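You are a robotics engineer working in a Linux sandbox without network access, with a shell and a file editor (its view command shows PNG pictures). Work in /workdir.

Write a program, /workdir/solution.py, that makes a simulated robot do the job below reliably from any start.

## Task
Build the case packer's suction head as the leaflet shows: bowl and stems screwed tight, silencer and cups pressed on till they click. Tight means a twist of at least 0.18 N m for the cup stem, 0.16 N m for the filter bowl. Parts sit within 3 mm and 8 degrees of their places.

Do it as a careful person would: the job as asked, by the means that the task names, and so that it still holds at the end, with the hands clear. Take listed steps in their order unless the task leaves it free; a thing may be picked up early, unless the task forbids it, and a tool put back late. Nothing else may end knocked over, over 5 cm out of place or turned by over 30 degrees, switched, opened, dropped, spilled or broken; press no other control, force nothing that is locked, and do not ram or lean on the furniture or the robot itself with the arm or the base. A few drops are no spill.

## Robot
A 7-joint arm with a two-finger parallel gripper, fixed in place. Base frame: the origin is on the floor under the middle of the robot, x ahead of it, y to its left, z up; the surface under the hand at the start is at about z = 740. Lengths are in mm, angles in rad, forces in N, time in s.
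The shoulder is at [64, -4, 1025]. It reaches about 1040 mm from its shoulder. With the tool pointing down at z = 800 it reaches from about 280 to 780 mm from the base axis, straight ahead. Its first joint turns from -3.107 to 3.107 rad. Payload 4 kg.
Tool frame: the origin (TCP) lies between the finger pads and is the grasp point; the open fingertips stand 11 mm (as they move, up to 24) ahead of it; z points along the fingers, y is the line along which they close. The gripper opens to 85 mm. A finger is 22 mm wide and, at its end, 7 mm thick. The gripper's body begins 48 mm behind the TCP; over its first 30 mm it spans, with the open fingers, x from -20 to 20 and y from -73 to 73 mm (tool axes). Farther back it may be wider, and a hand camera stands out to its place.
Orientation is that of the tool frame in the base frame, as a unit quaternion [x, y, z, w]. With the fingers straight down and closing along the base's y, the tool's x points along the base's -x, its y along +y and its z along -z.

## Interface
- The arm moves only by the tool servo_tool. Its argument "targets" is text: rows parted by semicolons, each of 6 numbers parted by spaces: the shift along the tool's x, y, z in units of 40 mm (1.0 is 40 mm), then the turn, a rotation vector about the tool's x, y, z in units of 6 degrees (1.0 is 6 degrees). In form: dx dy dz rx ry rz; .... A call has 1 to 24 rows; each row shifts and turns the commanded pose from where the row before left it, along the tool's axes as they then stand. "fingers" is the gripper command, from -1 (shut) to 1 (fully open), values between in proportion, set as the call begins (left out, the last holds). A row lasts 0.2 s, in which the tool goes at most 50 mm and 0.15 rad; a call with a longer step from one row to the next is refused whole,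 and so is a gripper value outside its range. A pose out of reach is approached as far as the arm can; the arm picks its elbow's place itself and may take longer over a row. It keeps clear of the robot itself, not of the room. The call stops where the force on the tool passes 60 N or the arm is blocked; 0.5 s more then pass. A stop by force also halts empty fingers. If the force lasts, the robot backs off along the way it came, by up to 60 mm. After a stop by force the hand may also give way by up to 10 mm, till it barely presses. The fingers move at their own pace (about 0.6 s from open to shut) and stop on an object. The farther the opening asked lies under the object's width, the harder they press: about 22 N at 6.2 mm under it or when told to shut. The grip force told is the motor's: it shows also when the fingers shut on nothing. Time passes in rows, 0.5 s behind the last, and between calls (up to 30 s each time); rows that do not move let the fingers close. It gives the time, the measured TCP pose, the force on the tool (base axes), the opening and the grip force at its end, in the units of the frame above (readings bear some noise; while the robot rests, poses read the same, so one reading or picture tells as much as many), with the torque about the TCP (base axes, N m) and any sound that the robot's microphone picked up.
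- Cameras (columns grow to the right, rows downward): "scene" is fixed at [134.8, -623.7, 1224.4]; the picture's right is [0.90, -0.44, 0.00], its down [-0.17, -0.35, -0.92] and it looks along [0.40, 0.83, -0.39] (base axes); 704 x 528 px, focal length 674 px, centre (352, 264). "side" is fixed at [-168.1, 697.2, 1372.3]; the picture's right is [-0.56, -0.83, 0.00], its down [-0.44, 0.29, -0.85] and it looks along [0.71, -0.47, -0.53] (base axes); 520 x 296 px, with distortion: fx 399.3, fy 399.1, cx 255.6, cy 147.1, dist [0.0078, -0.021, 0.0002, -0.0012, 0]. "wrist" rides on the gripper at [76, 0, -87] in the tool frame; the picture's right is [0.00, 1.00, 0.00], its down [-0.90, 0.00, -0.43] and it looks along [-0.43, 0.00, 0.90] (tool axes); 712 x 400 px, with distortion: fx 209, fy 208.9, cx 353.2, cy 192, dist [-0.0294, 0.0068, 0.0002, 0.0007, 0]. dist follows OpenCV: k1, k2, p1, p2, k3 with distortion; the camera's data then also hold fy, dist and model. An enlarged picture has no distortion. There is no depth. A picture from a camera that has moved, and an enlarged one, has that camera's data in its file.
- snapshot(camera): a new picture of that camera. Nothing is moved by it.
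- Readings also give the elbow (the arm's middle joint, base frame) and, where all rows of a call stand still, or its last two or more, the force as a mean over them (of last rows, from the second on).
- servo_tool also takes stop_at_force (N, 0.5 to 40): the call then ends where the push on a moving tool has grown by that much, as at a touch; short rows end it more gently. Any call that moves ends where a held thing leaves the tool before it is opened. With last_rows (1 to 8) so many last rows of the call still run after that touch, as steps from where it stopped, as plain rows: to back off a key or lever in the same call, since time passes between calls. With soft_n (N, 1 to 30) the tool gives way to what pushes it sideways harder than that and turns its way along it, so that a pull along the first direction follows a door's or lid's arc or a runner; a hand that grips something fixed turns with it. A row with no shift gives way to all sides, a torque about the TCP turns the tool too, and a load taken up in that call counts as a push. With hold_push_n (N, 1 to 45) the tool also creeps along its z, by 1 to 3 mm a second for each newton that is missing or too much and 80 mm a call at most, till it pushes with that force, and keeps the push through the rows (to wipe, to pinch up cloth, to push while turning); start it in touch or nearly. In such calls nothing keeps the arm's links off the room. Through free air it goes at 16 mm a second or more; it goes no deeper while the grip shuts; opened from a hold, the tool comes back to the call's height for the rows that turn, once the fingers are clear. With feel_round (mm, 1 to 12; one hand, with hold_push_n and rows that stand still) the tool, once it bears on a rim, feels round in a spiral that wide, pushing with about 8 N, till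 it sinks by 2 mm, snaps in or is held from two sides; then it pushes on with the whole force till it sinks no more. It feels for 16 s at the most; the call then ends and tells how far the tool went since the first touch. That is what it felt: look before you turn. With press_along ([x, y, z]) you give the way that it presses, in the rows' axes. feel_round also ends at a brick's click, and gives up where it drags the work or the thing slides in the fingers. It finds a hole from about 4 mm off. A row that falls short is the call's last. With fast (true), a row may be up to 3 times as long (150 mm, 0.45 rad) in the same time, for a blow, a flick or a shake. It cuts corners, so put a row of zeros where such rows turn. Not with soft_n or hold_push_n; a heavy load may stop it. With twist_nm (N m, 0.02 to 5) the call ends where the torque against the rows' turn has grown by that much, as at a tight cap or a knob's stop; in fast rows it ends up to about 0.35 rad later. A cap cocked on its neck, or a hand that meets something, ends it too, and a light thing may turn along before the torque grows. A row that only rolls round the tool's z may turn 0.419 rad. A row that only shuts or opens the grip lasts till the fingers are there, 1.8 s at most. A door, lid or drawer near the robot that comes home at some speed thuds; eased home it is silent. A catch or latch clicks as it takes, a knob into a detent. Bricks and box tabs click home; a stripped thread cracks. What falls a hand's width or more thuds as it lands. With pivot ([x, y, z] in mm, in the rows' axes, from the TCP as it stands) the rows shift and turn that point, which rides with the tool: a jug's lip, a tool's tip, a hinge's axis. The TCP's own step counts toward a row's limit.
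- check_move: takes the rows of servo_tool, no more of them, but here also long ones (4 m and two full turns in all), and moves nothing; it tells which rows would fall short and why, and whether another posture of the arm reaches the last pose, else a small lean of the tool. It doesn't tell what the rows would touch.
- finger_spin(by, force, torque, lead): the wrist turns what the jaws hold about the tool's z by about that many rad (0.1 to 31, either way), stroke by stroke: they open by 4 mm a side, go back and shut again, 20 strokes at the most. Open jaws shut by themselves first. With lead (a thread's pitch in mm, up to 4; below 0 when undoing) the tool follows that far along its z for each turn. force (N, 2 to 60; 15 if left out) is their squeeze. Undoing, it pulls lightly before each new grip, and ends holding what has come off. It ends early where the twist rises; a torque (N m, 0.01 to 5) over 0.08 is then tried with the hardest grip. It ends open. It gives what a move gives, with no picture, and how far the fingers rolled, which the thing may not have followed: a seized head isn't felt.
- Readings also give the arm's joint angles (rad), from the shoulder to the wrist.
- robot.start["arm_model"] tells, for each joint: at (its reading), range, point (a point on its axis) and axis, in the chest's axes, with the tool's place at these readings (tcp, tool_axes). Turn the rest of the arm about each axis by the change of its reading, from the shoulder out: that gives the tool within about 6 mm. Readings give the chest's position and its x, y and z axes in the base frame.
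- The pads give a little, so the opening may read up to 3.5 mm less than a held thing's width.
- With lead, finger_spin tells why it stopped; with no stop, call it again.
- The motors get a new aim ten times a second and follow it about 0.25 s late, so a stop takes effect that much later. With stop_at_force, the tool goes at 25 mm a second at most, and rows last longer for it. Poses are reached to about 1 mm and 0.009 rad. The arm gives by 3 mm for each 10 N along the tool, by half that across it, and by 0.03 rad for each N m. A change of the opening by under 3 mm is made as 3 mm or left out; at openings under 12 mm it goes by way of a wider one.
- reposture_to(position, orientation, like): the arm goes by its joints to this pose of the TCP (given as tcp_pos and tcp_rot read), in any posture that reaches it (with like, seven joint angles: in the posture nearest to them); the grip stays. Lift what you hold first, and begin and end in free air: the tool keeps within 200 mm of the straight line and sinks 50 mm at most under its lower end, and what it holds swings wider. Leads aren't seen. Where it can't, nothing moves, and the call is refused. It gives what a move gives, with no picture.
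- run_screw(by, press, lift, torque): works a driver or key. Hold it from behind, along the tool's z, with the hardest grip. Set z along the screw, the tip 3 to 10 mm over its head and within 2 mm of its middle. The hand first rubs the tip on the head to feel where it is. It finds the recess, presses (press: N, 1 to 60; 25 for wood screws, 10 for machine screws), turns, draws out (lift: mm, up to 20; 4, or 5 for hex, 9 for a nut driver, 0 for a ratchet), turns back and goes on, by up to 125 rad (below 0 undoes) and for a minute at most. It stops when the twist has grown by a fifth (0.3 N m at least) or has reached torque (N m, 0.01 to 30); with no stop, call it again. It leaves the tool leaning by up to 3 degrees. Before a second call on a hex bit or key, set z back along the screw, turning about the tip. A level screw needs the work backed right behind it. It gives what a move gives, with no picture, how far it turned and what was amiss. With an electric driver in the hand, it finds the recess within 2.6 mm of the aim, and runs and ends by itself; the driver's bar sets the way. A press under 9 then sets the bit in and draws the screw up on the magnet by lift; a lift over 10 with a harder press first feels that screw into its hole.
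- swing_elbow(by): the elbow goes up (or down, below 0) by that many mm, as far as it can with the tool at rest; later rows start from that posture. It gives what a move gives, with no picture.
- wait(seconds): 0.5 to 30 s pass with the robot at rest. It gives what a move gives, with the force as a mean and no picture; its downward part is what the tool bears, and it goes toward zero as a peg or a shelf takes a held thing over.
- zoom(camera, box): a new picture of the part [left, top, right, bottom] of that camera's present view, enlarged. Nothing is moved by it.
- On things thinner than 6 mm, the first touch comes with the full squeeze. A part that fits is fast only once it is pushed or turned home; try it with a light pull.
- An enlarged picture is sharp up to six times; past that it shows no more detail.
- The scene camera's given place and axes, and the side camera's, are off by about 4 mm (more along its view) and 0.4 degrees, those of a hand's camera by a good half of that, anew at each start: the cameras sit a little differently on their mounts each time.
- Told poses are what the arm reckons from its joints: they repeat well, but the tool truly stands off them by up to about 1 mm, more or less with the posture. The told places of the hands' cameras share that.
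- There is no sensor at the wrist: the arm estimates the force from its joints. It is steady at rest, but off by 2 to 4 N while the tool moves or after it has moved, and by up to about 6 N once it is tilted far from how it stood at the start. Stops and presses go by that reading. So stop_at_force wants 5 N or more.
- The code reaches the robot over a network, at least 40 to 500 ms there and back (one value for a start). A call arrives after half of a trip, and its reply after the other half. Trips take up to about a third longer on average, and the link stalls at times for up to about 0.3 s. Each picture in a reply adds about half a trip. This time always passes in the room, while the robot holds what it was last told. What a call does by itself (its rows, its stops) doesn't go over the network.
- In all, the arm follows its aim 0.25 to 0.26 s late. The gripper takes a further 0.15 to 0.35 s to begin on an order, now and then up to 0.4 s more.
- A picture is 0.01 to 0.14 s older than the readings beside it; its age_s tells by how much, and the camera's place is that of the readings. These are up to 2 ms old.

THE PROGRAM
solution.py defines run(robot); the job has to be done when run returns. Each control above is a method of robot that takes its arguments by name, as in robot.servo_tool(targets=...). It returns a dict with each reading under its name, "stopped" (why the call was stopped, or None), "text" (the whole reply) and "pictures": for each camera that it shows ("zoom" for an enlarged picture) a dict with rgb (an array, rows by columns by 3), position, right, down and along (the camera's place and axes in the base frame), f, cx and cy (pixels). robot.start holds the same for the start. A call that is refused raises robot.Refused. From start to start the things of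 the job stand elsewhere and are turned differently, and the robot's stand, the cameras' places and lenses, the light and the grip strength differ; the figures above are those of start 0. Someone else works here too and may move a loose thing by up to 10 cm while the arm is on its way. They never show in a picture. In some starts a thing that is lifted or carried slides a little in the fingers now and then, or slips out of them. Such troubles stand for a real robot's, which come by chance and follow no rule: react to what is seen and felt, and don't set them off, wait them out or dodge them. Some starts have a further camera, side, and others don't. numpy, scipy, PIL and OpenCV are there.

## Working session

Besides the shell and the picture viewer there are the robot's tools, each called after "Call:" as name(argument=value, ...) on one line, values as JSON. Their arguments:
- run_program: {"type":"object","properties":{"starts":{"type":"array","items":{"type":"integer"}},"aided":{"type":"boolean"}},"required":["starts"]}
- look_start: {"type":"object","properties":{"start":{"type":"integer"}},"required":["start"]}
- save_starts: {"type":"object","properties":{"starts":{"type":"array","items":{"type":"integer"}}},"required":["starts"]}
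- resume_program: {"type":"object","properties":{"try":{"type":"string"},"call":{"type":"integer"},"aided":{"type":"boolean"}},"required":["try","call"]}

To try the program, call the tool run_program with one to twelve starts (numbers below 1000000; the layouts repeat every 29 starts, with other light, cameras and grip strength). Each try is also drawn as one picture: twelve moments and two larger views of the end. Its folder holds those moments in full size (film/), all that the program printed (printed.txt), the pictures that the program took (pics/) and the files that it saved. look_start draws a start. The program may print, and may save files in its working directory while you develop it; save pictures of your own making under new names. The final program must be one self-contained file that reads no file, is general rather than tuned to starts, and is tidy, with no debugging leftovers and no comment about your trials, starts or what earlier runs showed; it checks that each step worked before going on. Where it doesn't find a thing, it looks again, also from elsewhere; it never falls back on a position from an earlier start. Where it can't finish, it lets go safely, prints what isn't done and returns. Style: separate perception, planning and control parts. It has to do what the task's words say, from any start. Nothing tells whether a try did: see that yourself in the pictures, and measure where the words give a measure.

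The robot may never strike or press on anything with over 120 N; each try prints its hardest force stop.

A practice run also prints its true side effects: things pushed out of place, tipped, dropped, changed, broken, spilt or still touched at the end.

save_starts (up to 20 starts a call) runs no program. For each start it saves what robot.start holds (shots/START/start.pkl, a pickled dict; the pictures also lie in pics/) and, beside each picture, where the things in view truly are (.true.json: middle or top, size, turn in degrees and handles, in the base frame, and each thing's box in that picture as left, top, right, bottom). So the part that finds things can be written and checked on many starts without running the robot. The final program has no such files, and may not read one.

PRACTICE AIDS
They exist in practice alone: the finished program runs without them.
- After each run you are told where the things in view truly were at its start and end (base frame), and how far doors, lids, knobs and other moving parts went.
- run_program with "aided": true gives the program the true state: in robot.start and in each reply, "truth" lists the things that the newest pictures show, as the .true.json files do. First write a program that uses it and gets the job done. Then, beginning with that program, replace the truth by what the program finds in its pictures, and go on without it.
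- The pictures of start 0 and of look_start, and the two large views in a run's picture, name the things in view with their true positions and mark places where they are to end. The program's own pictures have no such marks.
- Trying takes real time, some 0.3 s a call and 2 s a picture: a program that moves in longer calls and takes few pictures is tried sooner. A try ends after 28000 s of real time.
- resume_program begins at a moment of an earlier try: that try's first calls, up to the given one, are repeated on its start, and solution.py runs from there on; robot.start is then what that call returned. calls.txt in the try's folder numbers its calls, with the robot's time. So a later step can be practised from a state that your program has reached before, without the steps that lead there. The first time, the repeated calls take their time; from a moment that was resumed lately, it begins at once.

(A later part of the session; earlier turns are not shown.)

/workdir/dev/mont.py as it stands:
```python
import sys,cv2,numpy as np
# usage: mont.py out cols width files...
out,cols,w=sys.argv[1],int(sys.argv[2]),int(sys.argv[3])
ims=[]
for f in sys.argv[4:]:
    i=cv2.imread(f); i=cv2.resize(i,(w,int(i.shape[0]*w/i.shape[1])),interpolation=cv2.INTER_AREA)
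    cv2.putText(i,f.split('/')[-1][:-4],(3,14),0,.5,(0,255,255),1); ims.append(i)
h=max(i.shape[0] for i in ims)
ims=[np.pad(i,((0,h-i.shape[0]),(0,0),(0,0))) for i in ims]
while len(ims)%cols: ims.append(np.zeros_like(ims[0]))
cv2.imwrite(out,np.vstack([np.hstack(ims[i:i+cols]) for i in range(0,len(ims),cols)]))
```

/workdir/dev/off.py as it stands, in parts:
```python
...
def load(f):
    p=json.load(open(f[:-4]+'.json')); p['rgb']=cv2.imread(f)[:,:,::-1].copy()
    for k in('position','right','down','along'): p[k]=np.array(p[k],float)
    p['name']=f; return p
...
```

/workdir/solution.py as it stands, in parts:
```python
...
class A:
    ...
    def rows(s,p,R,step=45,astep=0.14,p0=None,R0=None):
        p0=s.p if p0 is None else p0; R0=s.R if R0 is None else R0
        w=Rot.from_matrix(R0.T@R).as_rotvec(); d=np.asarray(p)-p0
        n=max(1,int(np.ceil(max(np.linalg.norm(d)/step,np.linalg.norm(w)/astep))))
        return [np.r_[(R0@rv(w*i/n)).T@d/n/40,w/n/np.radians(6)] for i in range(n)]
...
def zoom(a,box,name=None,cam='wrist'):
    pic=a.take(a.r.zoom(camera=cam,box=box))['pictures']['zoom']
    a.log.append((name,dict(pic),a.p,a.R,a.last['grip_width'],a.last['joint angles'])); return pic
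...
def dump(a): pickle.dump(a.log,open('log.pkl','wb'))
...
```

View /tmp/m1.png

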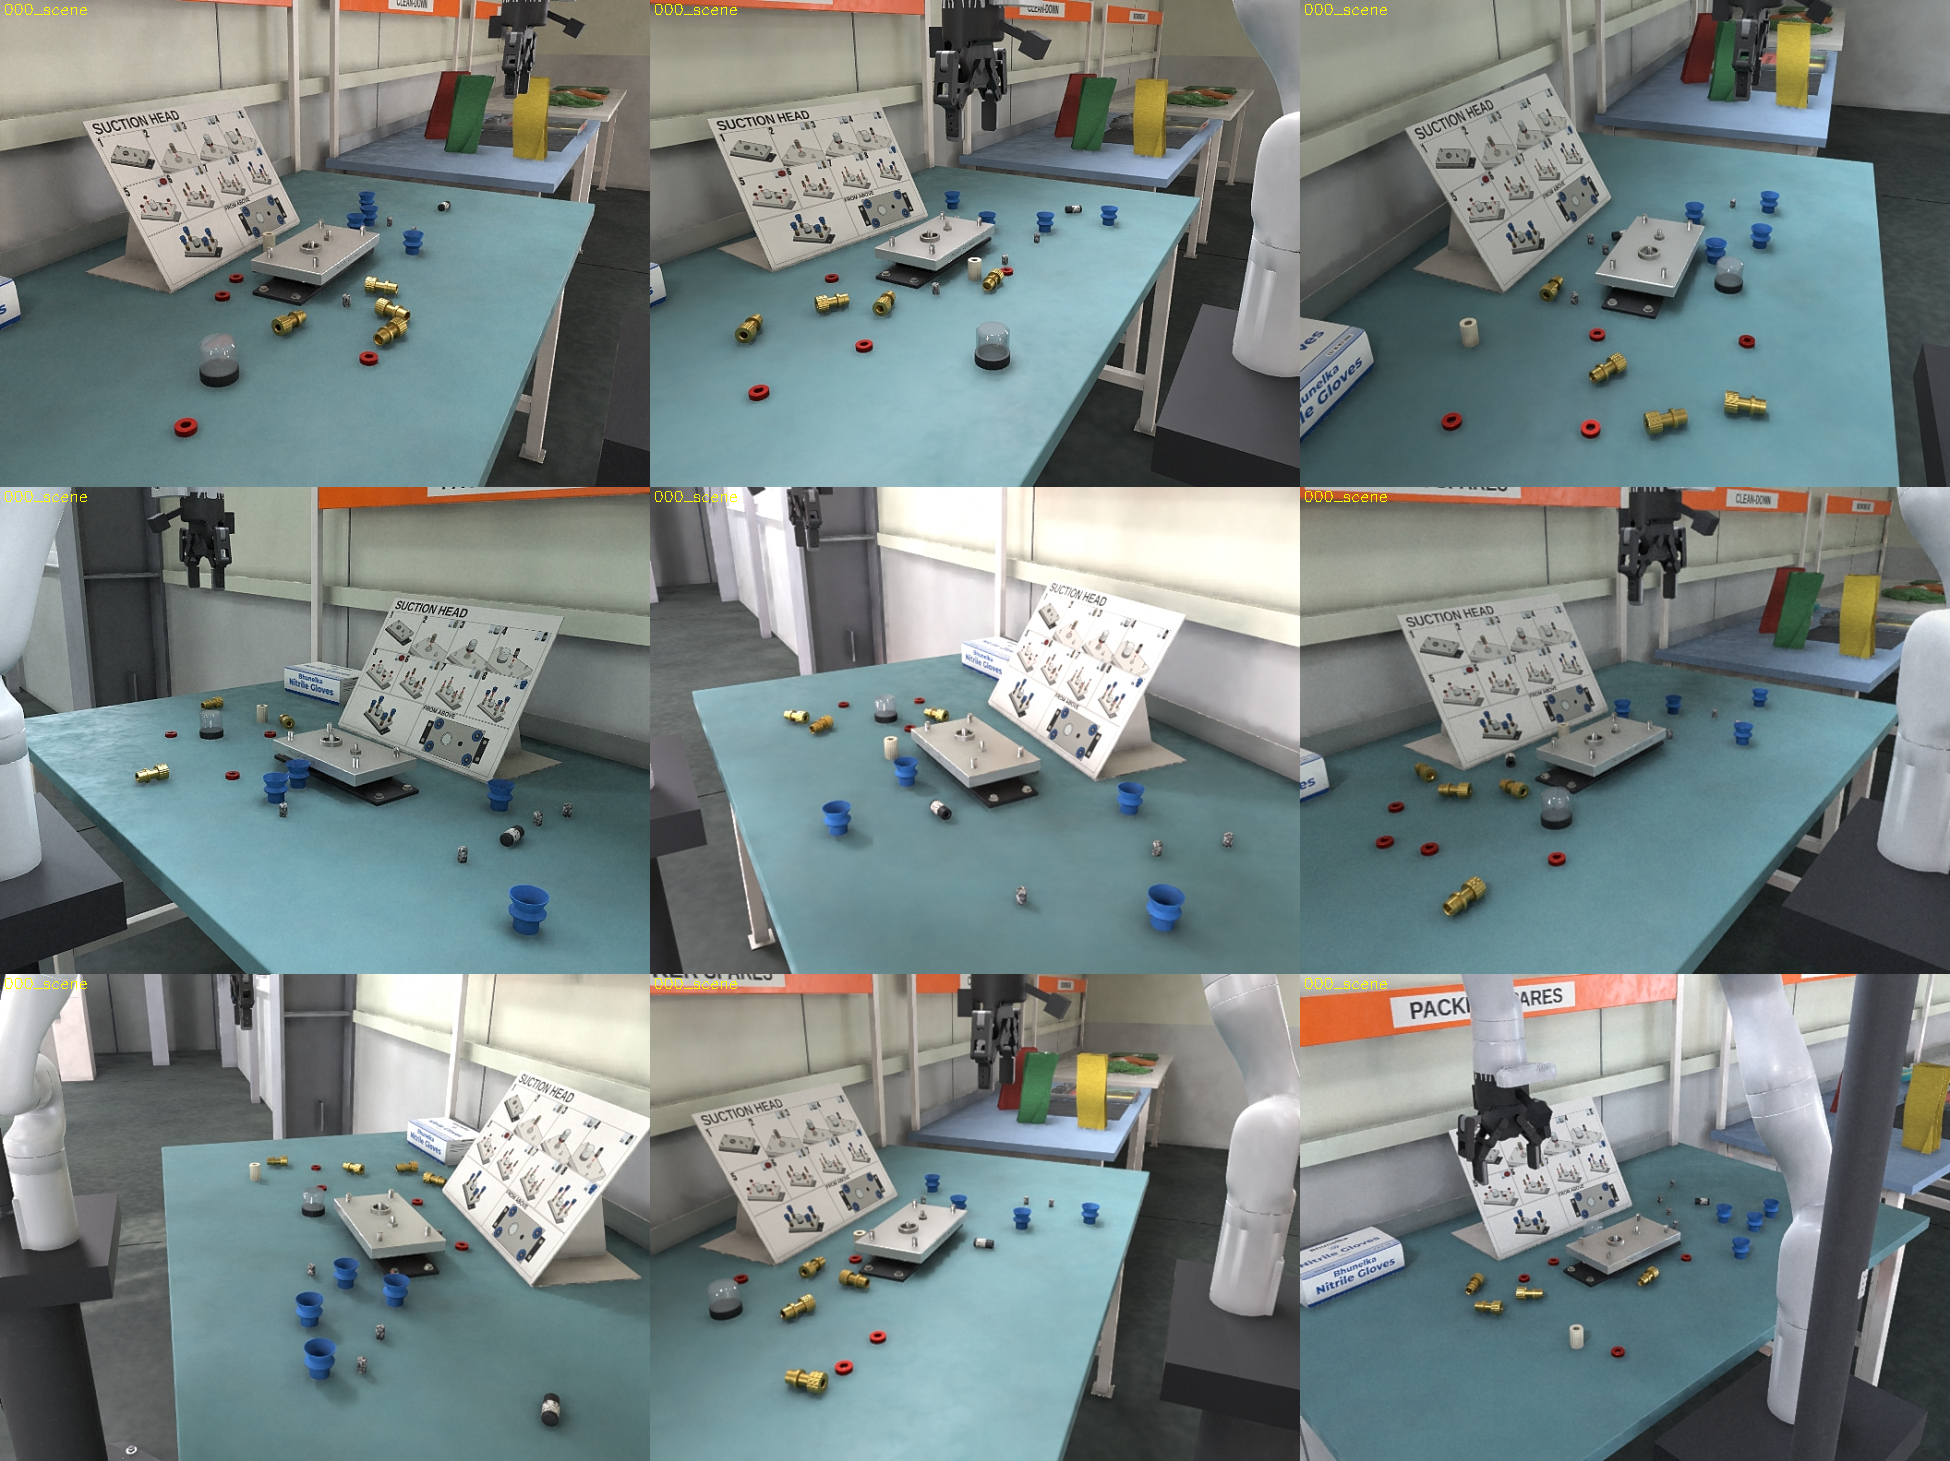

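```bash
cd /workdir; mkdir -p dev/src; cat > dev/src/a_geom.py <<'EOF'
"""Builds the case packer's suction head: filter, bowl, silencer, rings, stems, strainers, cups.

Lengths are in mm, angles in rad, forces in N; positions are in the robot's base frame.
"""
from dataclasses import dataclass, replace

import cv2
import numpy as np
from scipy.optimize import least_squares
from scipy.spatial.transform import Rotation

# ======================================================================================
# Geometry
# ======================================================================================

UP = np.array([0.0, 0.0, 1.0])


def unit(v):
    return v / np.maximum(np.linalg.norm(v, axis=-1, keepdims=True), 1e-12)


def wrap(angle):
    return (angle + np.pi) % (2 * np.pi) - np.pi


def heading(yaw):
    return np.array([np.cos(yaw), np.sin(yaw), 0.0])


def rot(vector):
    return cv2.Rodrigues(np.asarray(vector, float))[0]


def rot_y(angle):
    return rot([0.0, angle, 0.0])


def rot_z(angle):
    return rot([0.0, 0.0, angle])


def across(axis):
    """Two unit vectors at right angles to the axis and to each other."""
    first = unit(np.cross(axis, UP if abs(axis[2]) < 0.9 else heading(0.0)))
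    return first, np.cross(axis, first)


@dataclass
class Pose:
    """A tool pose whose fingers close along a level line.

    The camera stands opposite heading(yaw). With tilt > 0 the fingers lean toward
    heading(yaw) and the camera is on the low side.
    """
    p: np.ndarray
    yaw: float
    tilt: float = 0.0

    @property
    def R(self):
        return rot_z(self.yaw) @ rot_y(-self.tilt) @ np.diag([-1.0, 1.0, -1.0])

    def shifted(self, by):
        return Pose(self.p + by, self.yaw, self.tilt)

    def at_height(self, z):
        return self.shifted((z - self.p[2]) * UP)

    def backed(self, distance):
        return self.shifted(-distance * self.R[:, 2])


EOF
cat > dev/s1.py <<'EOF'
import time,pickle
SH=np.array([60.,0,1024.6])
def neutral(p): return np.pi+np.arctan2(p[1]-SH[1],p[0]-SH[0])
class Arm:
    def __init__(s,robot): s.r=robot; s.last=robot.start; s.log=[]
    @property
    def R(s): return Rotation.from_quat(s.last['tcp_rot']).as_matrix()
    @property
    def pose(s):
        R=s.R; yaw=np.arctan2(-R[0,1],R[1,1]); z=R[:,2]
        return Pose(np.array(s.last['tcp_pos'],float),yaw,np.arctan2(z@heading(yaw),-z[2]))
    def follow(s,poses,**k):
        p,R=s.pose.p,s.R; rows=[]
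        for q in poses:
            w=Rotation.from_matrix(R.T@q.R).as_rotvec(); d=q.p-p
            n=max(1,int(np.ceil(max(np.linalg.norm(d)/48,np.linalg.norm(w)/.146))))
            rows+=[np.r_[(R@rot(w*i/n)).T@d/n/40,w/n/np.radians(6)] for i in range(n)]
            p,R=q.p,q.R
        for i in range(0,len(rows),24):
            s.last=s.r.servo_tool(targets='; '.join(' '.join('%.5f'%x for x in r) for r in rows[i:i+24]),**k)
            if s.last['stopped']: print('STOP',s.last['stopped'])
    def sweep(s,b):
        a=s.pose
        def par(q):
            d=q.p-SH; return np.array([np.hypot(d[0],d[1]),np.arctan2(d[1],d[0]),q.p[2],wrap(q.yaw-neutral(q.p)),q.tilt])
        A,B=par(a),par(b); D=B-A
        n=int(np.ceil(max(np.linalg.norm([D[0],D[1]*max(A[0],B[0]),D[2]])/46,np.hypot(D[1]+D[3],D[4])/.14,1)))
        out=[]
        for i in range(1,n+1):
            r,az,z,rel,t=A+D*i/n
            out.append(Pose(np.array([SH[0]+r*np.cos(az),SH[1]+r*np.sin(az),z]),np.pi+az+rel,t))
        return out
    def pic(s,name,box=None):
        r=s.r.snapshot(camera='wrist') if box is None else s.r.zoom(camera='wrist',box=box)
        pic=r['pictures']['wrist' if box is None else 'zoom']
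        if 'tcp_pos' in r: s.last=r
        s.log.append((name,dict(pic),s.pose.p,s.R,s.last['grip_width'],s.last['joint angles'],r.get('truth')))
        return pic
def run(robot):
    a=Arm(robot); t0=time.time(); print('t0',time.strftime('%X'))
    grid=[(400,450),(660,470),(660,160),(420,150),(420,-160),(680,-170),(680,-500),(420,-480)]
    if a.pose.p[1]<0: grid=grid[::-1]
    for i,(x,y) in enumerate(grid):
        c=np.array([x,y,1090.]); q=Pose(c,neutral(c),np.radians(-22)); q=q.shifted(-q.R@[76,0,-87])
        a.follow(a.sweep(q),fingers=1.0)
        print(i,np.round(a.pose.p-q.p,1),a.last['joint angles'],a.last['clock'],round(time.time()-t0))
        a.pic('s%d'%i)
        a.pic('z%d'%i,[175,92,531,292])
    pickle.dump(a.log,open('log.pkl','wb')); print('t1',time.strftime('%X'))
EOF
cat dev/src/a_geom.py dev/s1.py > solution.py
```

```text
(no output)
```

Call:
run_program(starts=[1,3,5,7])

```text
start 1: the program ran to its end; ended at 23 s after 24 calls; force stops 0; side effects: none; picture: runs/012_start1/film.png
truly, at the start (base frame, mm): spacer ring middle [554.0, 407.0, 744.0], turned -28.0 degrees; dust strainer middle [539.0, 54.0, 749.0], turned -160.0 degrees; spacer ring middle [748.0, 53.0, 744.0], turned -61.0 degrees; spacer ring middle [724.0, 122.0, 744.0], turned -111.0 degrees; dust strainer middle [565.0, -310.0, 749.0], turned 127.0 degrees; spacer ring middle [442.0, 187.0, 744.0], turned -75.0 degrees; dust strainer middle [635.0, -350.0, 749.0], turned -76.0 degrees; filter element middle [777.0, -94.0, 758.0], turned 179.0 degrees; cup stem middle [510.0, -14.0, 752.0], turned -83.0 degrees; suction cup middle [679.0, -337.0, 759.0], turned -92.0 degrees; cup stem middle [576.0, 160.0, 752.0], turned -12.0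 degrees; suction cup middle [678.0, -269.0, 759.0], turned -11.0 degrees; cup stem middle [460.0, 60.0, 752.0], turned -105.0 degrees; suction cup middle [732.0, -443.0, 759.0], turned 121.0 degrees; cup stem middle [440.0, 124.0, 752.0], turned 168.0 degrees; suction cup middle [533.0, -216.0, 759.0], turned -62.0 degrees
truly, at the end (base frame, mm): spacer ring middle [554.0, 407.0, 744.0], turned -28.0 degrees; dust strainer middle [539.0, 54.0, 749.0], turned -160.0 degrees; spacer ring middle [748.0, 53.0, 744.0], turned -61.0 degrees; dust strainer middle [742.0, 3.0, 749.0], turned -6.0 degrees; spacer ring middle [724.0, 122.0, 744.0], turned -111.0 degrees; spacer ring middle [442.0, 187.0, 744.0], turned -75.0 degrees; filter element middle [777.0, -94.0, 758.0], turned 179.0 degrees; cup stem middle [510.0, -14.0, 752.0], turned -83.0 degrees; suction cup middle [679.0, -337.0, 759.0], turned -92.0 degrees; cup stem middle [576.0, 160.0, 752.0], turned -12.0 degrees; suction cup middle [678.0, -269.0, 759.0], turned -11.0 degrees; cup stem middle [460.0, 60.0, 752.0], turned -105.0 degrees; suction cup middle [732.0, -443.0, 759.0], turned 121.0 degrees; cup stem middle [440.0, 124.0, 752.0], turned 168.0 degrees; suction cup middle [533.0, -216.0, 759.0], turned -62.0 degrees; filter bowl middle [587.0, 306.0, 765.0], turned 159.0 degrees
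t0 02:58:31
0 [ 0.7  0.1 -0.1] [-1.134, 0.429, -0.295, 1.628, 0.202, 0.724, -0.166] 4.1 2
1 [-0.3 -0.3  0.3] [-0.773, 0.92, -0.3, 0.723, 0.283, 1.145, -0.115] 6.4 5
2 [-1.9  0.8 -0.3] [-0.545, 0.538, -0.442, 1.487, 0.349, 0.796, -0.264] 9.2 9
3 [ 0.9 -0.8  0.3] [-0.913, -0.038, -0.457, 2.204, -0.065, 0.585, 0.079] 11.4 13
4 [ 0.2 -1.4 -1. ] [-0.468, -0.045, -0.798, 2.201, -0.106, 0.6, 0.14] 14.5 17
5 [-0.4 -0.8  0.8] [-0.119, 0.52, -0.588, 1.553, 0.456, 0.794, -0.361] 17.0 21
6 [-0.6  0.6 -0.2] [0.429, 0.864, -0.606, 0.929, 0.548, 1.093, -0.269] 19.7 26
7 [0.4 1.  0. ] [0.393, 0.433, -0.749, 1.738, 0.511, 0.737, -0.442] 22.5 30
t1 02:59:04

start 3: the program ran to its end; ended at 25 s after 24 calls; force stops 0; side effects: none; picture: runs/012_start3/film.png
truly, at the start (base frame, mm): spacer ring middle [560.0, 184.0, 744.0], turned 118.0 degrees; dust strainer middle [696.0, -231.0, 749.0], turned 4.0 degrees; spacer ring middle [407.0, -47.0, 744.0], turned -175.0 degrees; dust strainer middle [507.0, -512.0, 749.0], turned -95.0 degrees; spacer ring middle [726.0, 228.0, 744.0], turned -32.0 degrees; dust strainer middle [687.0, -63.0, 749.0], turned -37.0 degrees; spacer ring middle [620.0, 9.0, 744.0], turned 120.0 degrees; dust strainer middle [738.0, -261.0, 749.0], turned -4.0 degrees; filter element middle [791.0, 80.0, 758.0], turned 81.0 degrees; cup stem middle [732.0, -78.0, 752.0], turned 2.0 degrees; suction cup middle [499.0, -270.0, 759.0], turned -22.0 degrees; cup stem middle [576.0, 85.0, 752.0], turned 150.0 degrees; suction cup middle [570.0, -412.0, 759.0], turned -32.0 degrees; cup stem middle [476.0, 148.0, 752.0], turned -54.0 degrees; suction cup middle [429.0, -354.0, 759.0], turned 156.0 degrees; cup stem middle [389.0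, 91.0, 752.0], turned -83.0 degrees
truly, at the end (base frame, mm): spacer ring middle [560.0, 184.0, 744.0], turned 118.0 degrees; dust strainer middle [696.0, -231.0, 749.0], turned 4.0 degrees; spacer ring middle [407.0, -47.0, 744.0], turned -175.0 degrees; dust strainer middle [507.0, -512.0, 749.0], turned -95.0 degrees; spacer ring middle [726.0, 228.0, 744.0], turned -32.0 degrees; dust strainer middle [687.0, -63.0, 749.0], turned -37.0 degrees; spacer ring middle [620.0, 9.0, 744.0], turned 120.0 degrees; dust strainer middle [738.0, -261.0, 749.0], turned -4.0 degrees; filter element middle [791.0, 80.0, 758.0], turned 81.0 degrees; cup stem middle [732.0, -78.0, 752.0], turned 2.0 degrees; suction cup middle [499.0, -270.0, 759.0], turned -22.0 degrees; cup stem middle [576.0, 85.0, 752.0], turned 150.0 degrees; suction cup middle [570.0, -412.0, 759.0], turned -32.0 degrees; cup stem middle [476.0, 148.0, 752.0], turned -54.0 degrees; suction cup middle [429.0, -354.0, 759.0], turned 156.0 degrees; cup stem middle [389.0, 91.0, 752.0], turned -83.0 degrees
t0 02:58:31
0 [ 0.1  0.4 -0.2] [-0.963, 0.408, -0.047, 1.639, 0.028, 0.71, -0.016] 4.1 2
1 [-0.5 -1.5 -0.4] [-0.7, 0.902, -0.058, 0.728, 0.058, 1.129, -0.026] 7.0 6
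2 [ 0.3 -0.5  1.1] [-0.389, 0.51, -0.185, 1.478, 0.134, 0.78, -0.105] 9.8 10
3 [ 1.6 -0.5  0.5] [-0.576, -0.044, -0.148, 2.213, -0.014, 0.583, 0.019] 12.7 14
4 [-0.9  1.3  0.8] [-0.155, -0.049, -0.52, 2.206, -0.058, 0.6, 0.068] 15.2 19
5 [-0.2 -1.1 -1.1] [-0.031, 0.489, -0.428, 1.564, 0.309, 0.754, -0.239] 18.2 23
6 [ 0.7 -0.   1. ] [0.475, 0.838, -0.471, 0.93, 0.426, 1.065, -0.211] 21.8 28
7 [-0.1  0.5 -0.2] [0.482, 0.401, -0.611, 1.737, 0.398, 0.717, -0.346] 24.7 33
t1 02:59:06

start 5: the program ran to its end; ended at 24 s after 24 calls; force stops 0; side effects: none; picture: runs/012_start5/film.png
truly, at the start (base frame, mm): spacer ring middle [569.0, 14.0, 744.0], turned -22.0 degrees; dust strainer middle [685.0, -555.0, 749.0], turned -109.0 degrees; spacer ring middle [653.0, 160.0, 744.0], turned -120.0 degrees; dust strainer middle [785.0, -585.0, 749.0], turned 173.0 degrees; dust strainer middle [473.0, -554.0, 749.0], turned 64.0 degrees; spacer ring middle [495.0, 217.0, 744.0], turned 76.0 degrees; filter element middle [490.0, -89.0, 758.0], turned -43.0 degrees; cup stem middle [670.0, -47.0, 752.0], turned -131.0 degrees; suction cup middle [732.0, -446.0, 759.0], turned 94.0 degrees; cup stem middle [412.0, 100.0, 752.0], turned -55.0 degrees; suction cup middle [474.0, -198.0, 759.0], turned 111.0 degrees; cup stem middle [381.0, 173.0, 752.0], turned -143.0 degrees; suction cup middle [592.0, -662.0, 759.0], turned -67.0 degrees; cup stem middle [640.0, 45.0, 752.0], turned -154.0 degrees; suction cup middle [330.0, -292.0, 759.0], turned 79.0 degrees; filter bowl middle [549.0, 96.0, 765.0], turned -75.0 degrees
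truly, at the end (base frame, mm): spacer ring middle [569.0, 14.0, 744.0], turned -22.0 degrees; dust strainer middle [685.0, -555.0, 749.0], turned -109.0 degrees; spacer ring middle [653.0, 160.0, 744.0], turned -120.0 degrees; dust strainer middle [785.0, -585.0, 749.0], turned 173.0 degrees; dust strainer middle [473.0, -554.0, 749.0], turned 64.0 degrees; spacer ring middle [495.0, 217.0, 744.0], turned 76.0 degrees; filter element middle [490.0, -89.0, 758.0], turned -43.0 degrees; cup stem middle [670.0, -47.0, 752.0], turned -131.0 degrees; suction cup middle [732.0, -446.0, 759.0], turned 94.0 degrees; cup stem middle [412.0, 100.0, 752.0], turned -55.0 degrees; suction cup middle [474.0, -198.0, 759.0], turned 111.0 degrees; cup stem middle [381.0, 173.0, 752.0], turned -143.0 degrees; suction cup middle [592.0, -662.0, 759.0], turned -67.0 degrees; cup stem middle [640.0, 45.0, 752.0], turned -154.0 degrees; suction cup middle [330.0, -292.0, 759.0], turned 79.0 degrees; filter bowl middle [549.0, 96.0, 765.0], turned -75.0 degrees
t0 02:58:31
0 [-0.3  0.   0. ] [0.693, 0.353, -0.304, 1.745, 0.185, 0.682, -0.157] 4.2 2
1 [ 0.7 -0.1  1.1] [0.579, 0.799, -0.195, 0.948, 0.169, 1.021, -0.082] 6.7 6
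2 [-2.7  0.5  1.2] [0.185, 0.447, -0.113, 1.576, 0.084, 0.731, -0.066] 9.6 10
3 [0.2 1.6 0.4] [0.195, -0.051, -0.195, 2.217, -0.009, 0.592, 0.003] 12.2 14
4 [ 0.4 -1.3 -0.1] [-0.206, -0.047, 0.22, 2.213, 0.002, 0.597, 0.007] 14.9 18
5 [ 0.5  0.3 -1. ] [-0.166, 0.499, 0.152, 1.492, -0.098, 0.771, 0.077] 17.6 23
6 [-1.5 -0.1  0.4] [-0.607, 0.897, 0.23, 0.738, -0.22, 1.141, 0.091] 20.6 28
7 [-0.2  0.2 -0.4] [-0.724, 0.407, 0.291, 1.655, -0.199, 0.712, 0.173] 23.3 31
t1 02:59:05

start 7: the program ran to its end; ended at 25 s after 24 calls; force stops 0; side effects: none; picture: runs/012_start7/film.png
truly, at the start (base frame, mm): spacer ring middle [599.0, 131.0, 744.0], turned 16.0 degrees; dust strainer middle [535.0, -435.0, 749.0], turned 175.0 degrees; spacer ring middle [622.0, 270.0, 744.0], turned -8.0 degrees; dust strainer middle [488.0, -496.0, 749.0], turned -52.0 degrees; spacer ring middle [770.0, -210.0, 744.0], turned 136.0 degrees; dust strainer middle [486.0, -241.0, 749.0], turned 119.0 degrees; spacer ring middle [775.0, 4.0, 744.0], turned -90.0 degrees; filter element middle [467.0, 236.0, 758.0], turned -131.0 degrees; cup stem middle [828.0, 199.0, 752.0], turned -93.0 degrees; suction cup middle [587.0, -353.0, 759.0], turned 91.0 degrees; cup stem middle [535.0, 319.0, 752.0], turned -104.0 degrees; suction cup middle [436.0, -487.0, 759.0], turned -146.0 degrees; cup stem middle [702.0, 225.0, 752.0], turned -143.0 degrees; suction cup middle [530.0, -285.0, 759.0], turned -3.0 degrees; cup stem middle [860.0, 102.0, 752.0], turned 36.0 degrees; suction cup middle [450.0, -374.0, 759.0], turned -106.0 degrees
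truly, at the end (base frame, mm): spacer ring middle [599.0, 131.0, 744.0], turned 16.0 degrees; dust strainer middle [535.0, -435.0, 749.0], turned 175.0 degrees; spacer ring middle [622.0, 270.0, 744.0], turned -8.0 degrees; dust strainer middle [488.0, -496.0, 749.0], turned -52.0 degrees; spacer ring middle [770.0, -210.0, 744.0], turned 136.0 degrees; dust strainer middle [486.0, -241.0, 749.0], turned 119.0 degrees; spacer ring middle [775.0, 4.0, 744.0], turned -90.0 degrees; dust strainer middle [744.0, -167.0, 749.0], turned 145.0 degrees; filter element middle [467.0, 236.0, 758.0], turned -131.0 degrees; cup stem middle [828.0, 199.0, 752.0], turned -93.0 degrees; suction cup middle [587.0, -353.0, 759.0], turned 91.0 degrees; cup stem middle [535.0, 319.0, 752.0], turned -104.0 degrees; suction cup middle [436.0, -487.0, 759.0], turned -146.0 degrees; cup stem middle [702.0, 225.0, 752.0], turned -143.0 degrees; suction cup middle [530.0, -285.0, 759.0], turned -3.0 degrees; cup stem middle [860.0, 102.0, 752.0], turned 36.0 degrees
t0 02:58:31
0 [-0.9  0.8  0.2] [0.698, 0.353, -0.302, 1.744, 0.185, 0.684, -0.162] 4.2 2
1 [ 1.1 -1.3 -0.9] [0.576, 0.798, -0.194, 0.955, 0.168, 1.014, -0.079] 6.7 6
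2 [-1.4  1.3  2. ] [0.185, 0.45, -0.113, 1.567, 0.082, 0.74, -0.063] 9.4 10
3 [-0.3  0.9  0.6] [0.194, -0.051, -0.195, 2.213, -0.01, 0.599, 0.002] 11.8 14
4 [ 2.1  1.  -0.6] [-0.201, -0.049, 0.209, 2.22, 0.019, 0.585, -0.017] 15.1 19
5 [-1.  -1.   0.4] [-0.176, 0.494, 0.152, 1.494, -0.119, 0.773, 0.096] 18.2 23
6 [0.1 1.4 0.1] [-0.6, 0.899, 0.241, 0.738, -0.223, 1.141, 0.091] 21.6 28
7 [-0.3 -0.9 -0.8] [-0.712, 0.41, 0.307, 1.653, -0.201, 0.714, 0.166] 24.8 33
t1 02:59:06
```

```bash
cd /workdir; ls runs/012_start1/pics | head -8; python3 dev/mont.py /tmp/m1.png 2 712 runs/012_start7/pics/0{01,03,05,07,09,11,13,15}_*.png
```

```text
000_scene.json
000_scene.png
000_side.json
000_side.png
000_wrist.json
000_wrist.png
002_wrist.json
002_wrist.png[ WARN:0@0.025] global loadsave.cpp:275 findDecoder imread_('runs/012_start7/pics/001_*.png'): can't open/read file: check file path/integrity
Traceback (most recent call last):
  File "/workdir/dev/mont.py", line 6, in <module>
    i=cv2.imread(f); i=cv2.resize(i,(w,int(i.shape[0]*w/i.shape[1])),interpolation=cv2.INTER_AREA)
                                           ^^^^^^^
AttributeError: 'NoneType' object has no attribute 'shape'
```

View /tmp/m1.png

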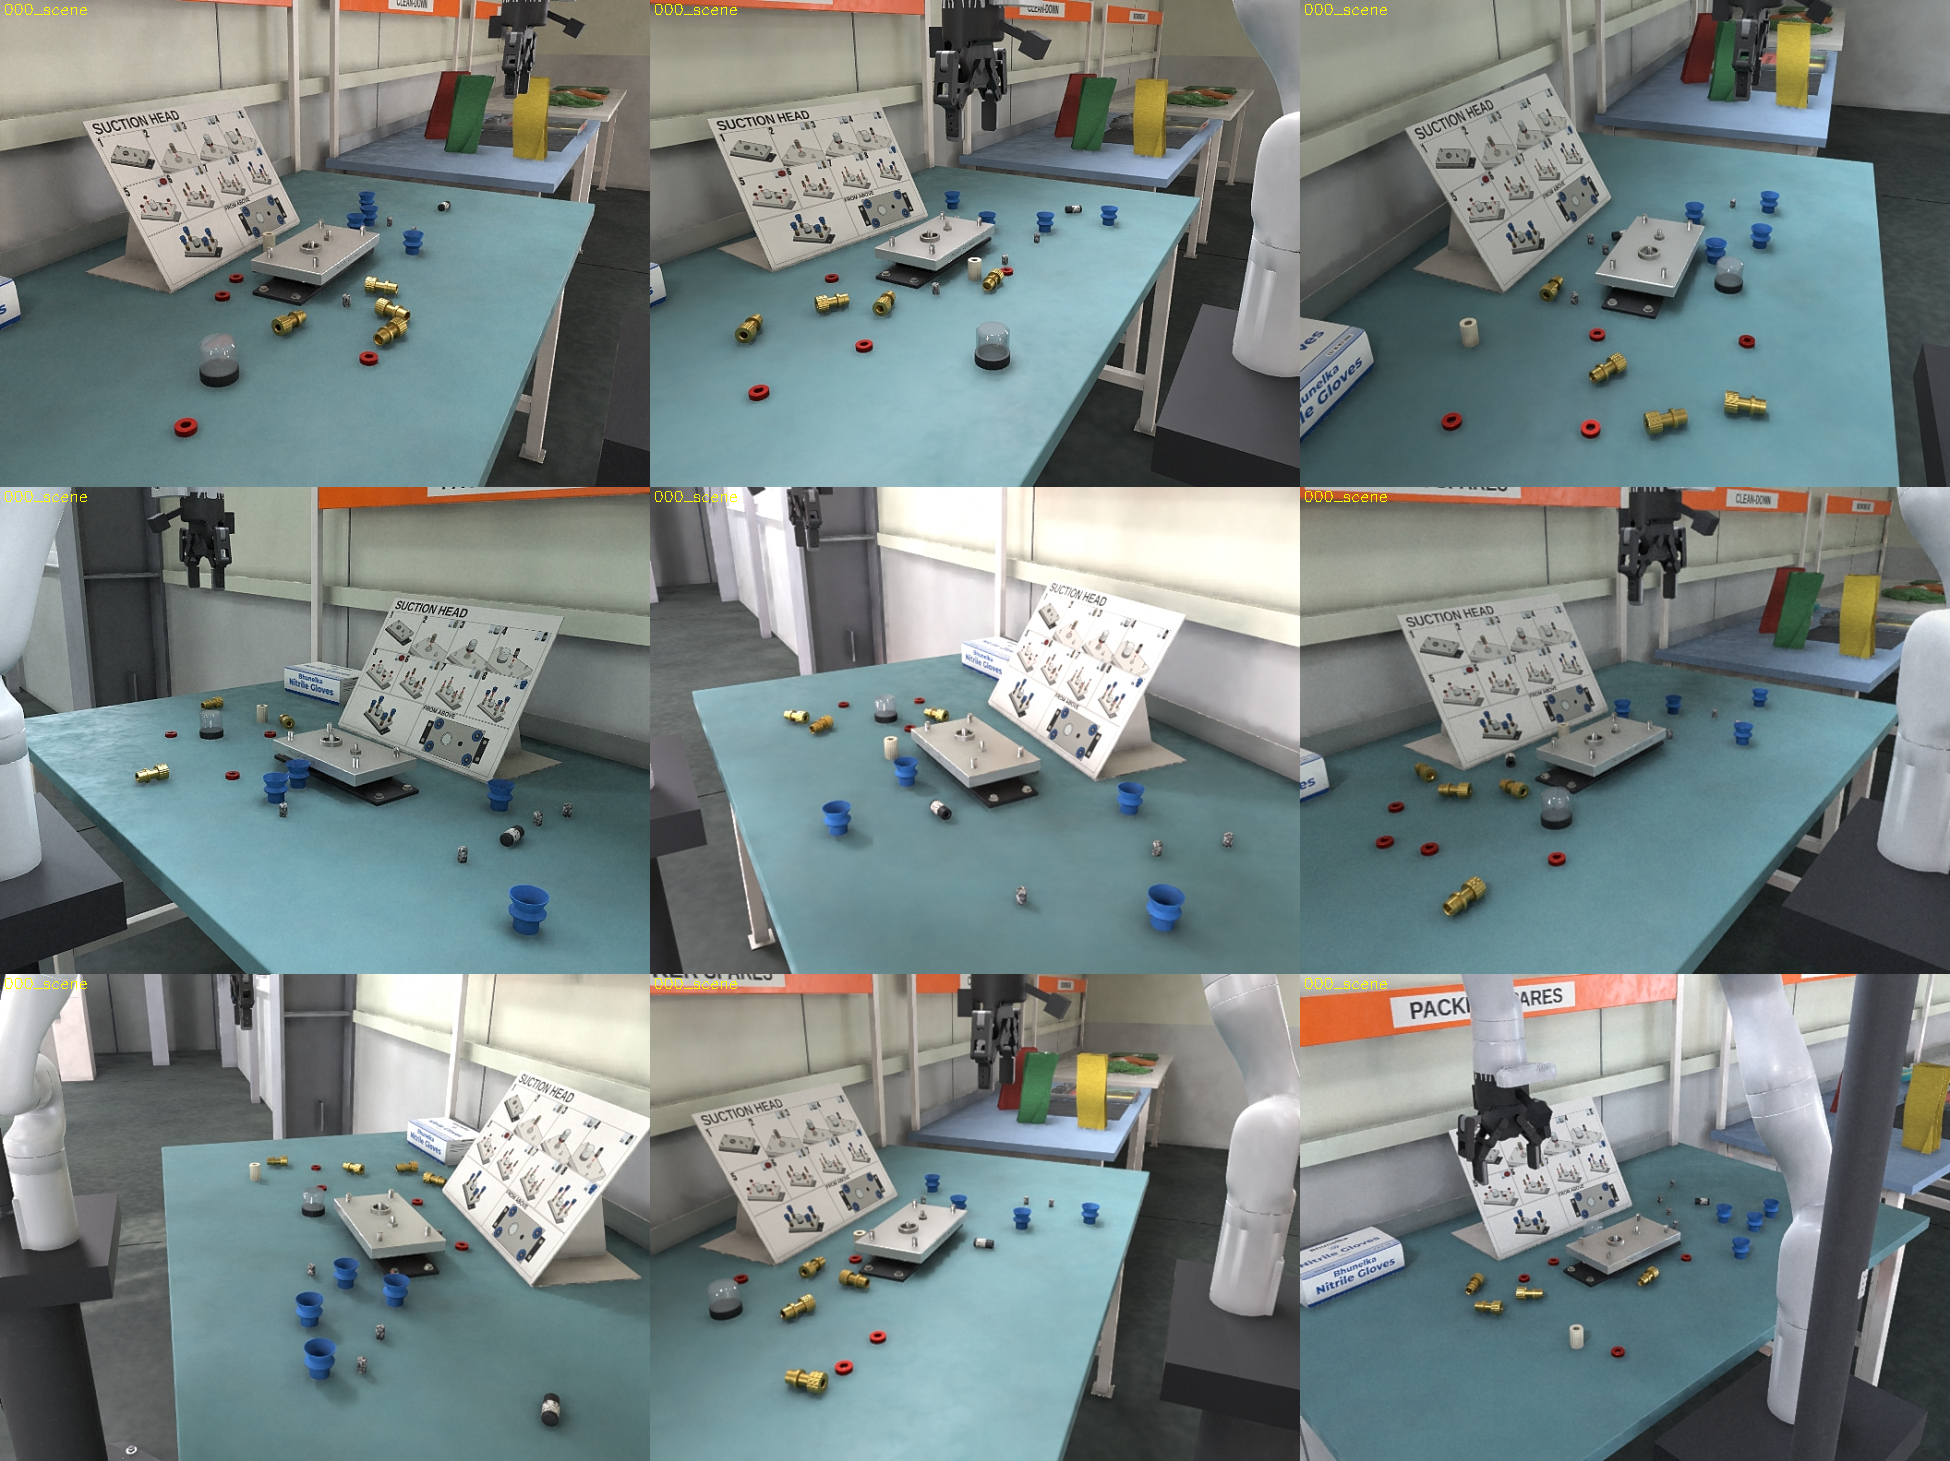

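```bash
cd /workdir; python3 dev/mont.py /tmp/m2.png 2 712 runs/012_start7/pics/0{02,05,08,11,14,17,20,23}_wrist.png
```

```text
[ WARN:0@0.052] global loadsave.cpp:275 findDecoder imread_('runs/012_start7/pics/005_wrist.png'): can't open/read file: check file path/integrity
Traceback (most recent call last):
  File "/workdir/dev/mont.py", line 6, in <module>
    i=cv2.imread(f); i=cv2.resize(i,(w,int(i.shape[0]*w/i.shape[1])),interpolation=cv2.INTER_AREA)
                                           ^^^^^^^
AttributeError: 'NoneType' object has no attribute 'shape'
```

View /tmp/m2.png

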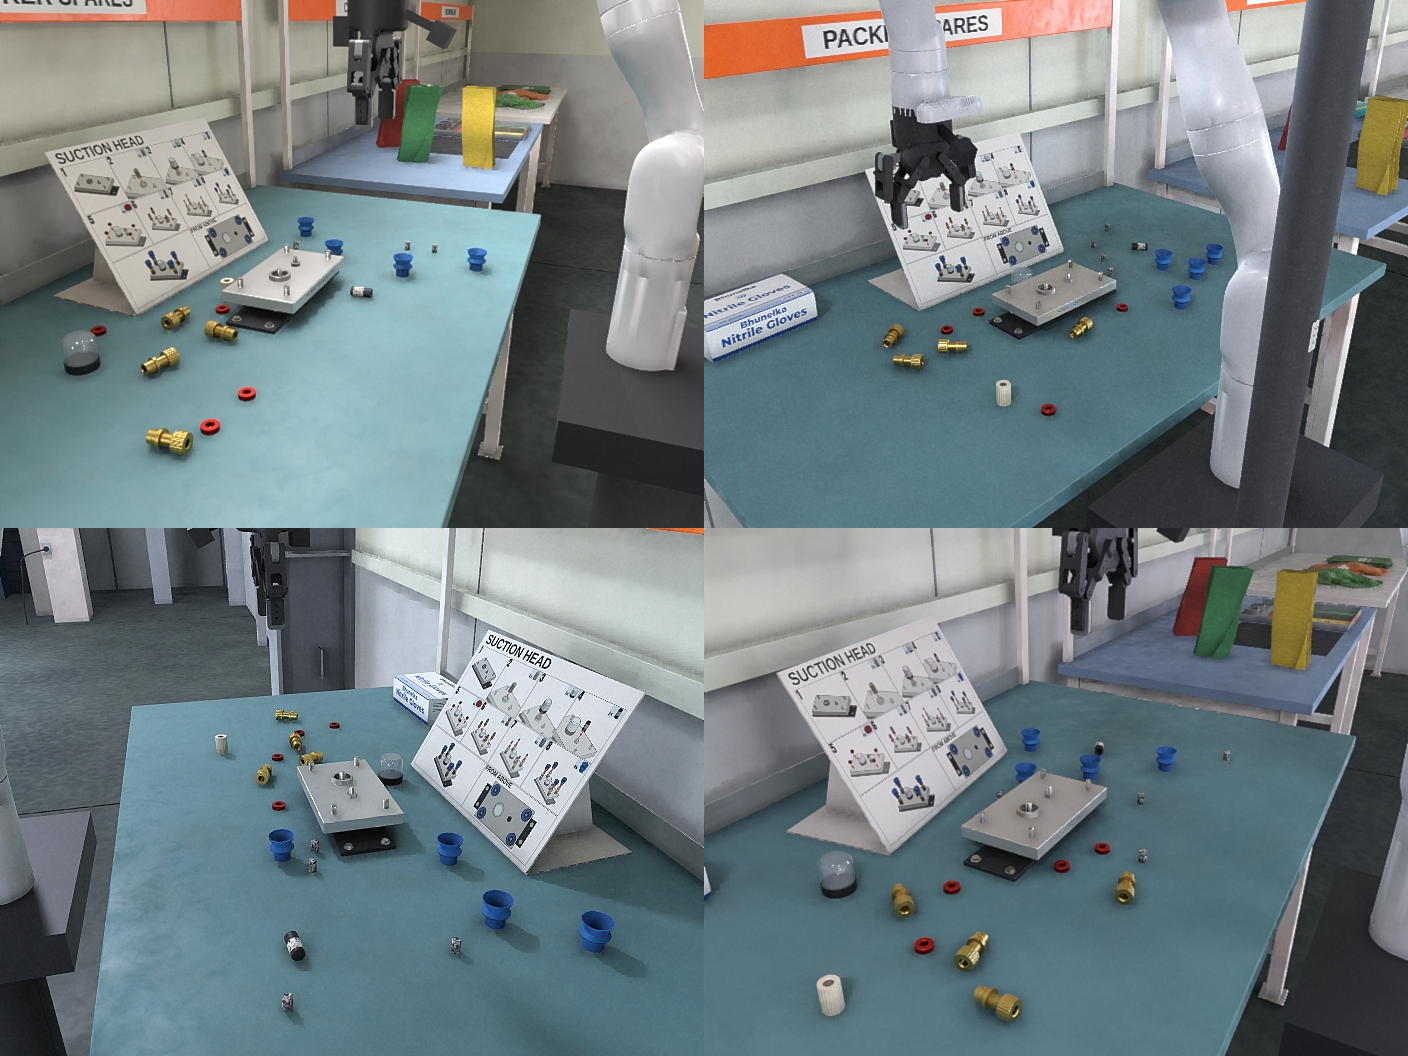

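```bash
cd /workdir; rm -f /tmp/*.png; cat > dev/lm.py <<'EOF'
import sys,pickle,cv2,numpy as np,re
# usage: lm.py out cols width run:regex ...
def mont(out,cols,w,items):
    ims=[]
    for name,i in items:
        i=np.ascontiguousarray(cv2.resize(i,(w,int(i.shape[0]*w/i.shape[1])),interpolation=cv2.INTER_AREA)[:,:,::-1])
        cv2.putText(i,str(name),(3,14),0,.5,(0,255,255),1); ims.append(i)
    h=max(i.shape[0] for i in ims); ims=[np.pad(i,((0,h-i.shape[0]),(0,0),(0,0))) for i in ims]
    while len(ims)%cols: ims.append(np.zeros_like(ims[0]))
    cv2.imwrite(out,np.vstack([np.hstack(ims[i:i+cols]) for i in range(0,len(ims),cols)]))
if __name__=='__main__':
    items=[]
    for a in sys.argv[4:]:
        run,pat=a.split(':')
        items+=[(e[0],e[1]['rgb']) for e in pickle.load(open(f'runs/{run}/log.pkl','rb')) if re.fullmatch(pat,str(e[0]))]
    mont(sys.argv[1],int(sys.argv[2]),int(sys.argv[3]),items)
EOF
python3 dev/lm.py /tmp/a.png 2 712 '012_start7:s[1246]' '012_start5:[sz][26]'
```

```text
(no output)
```

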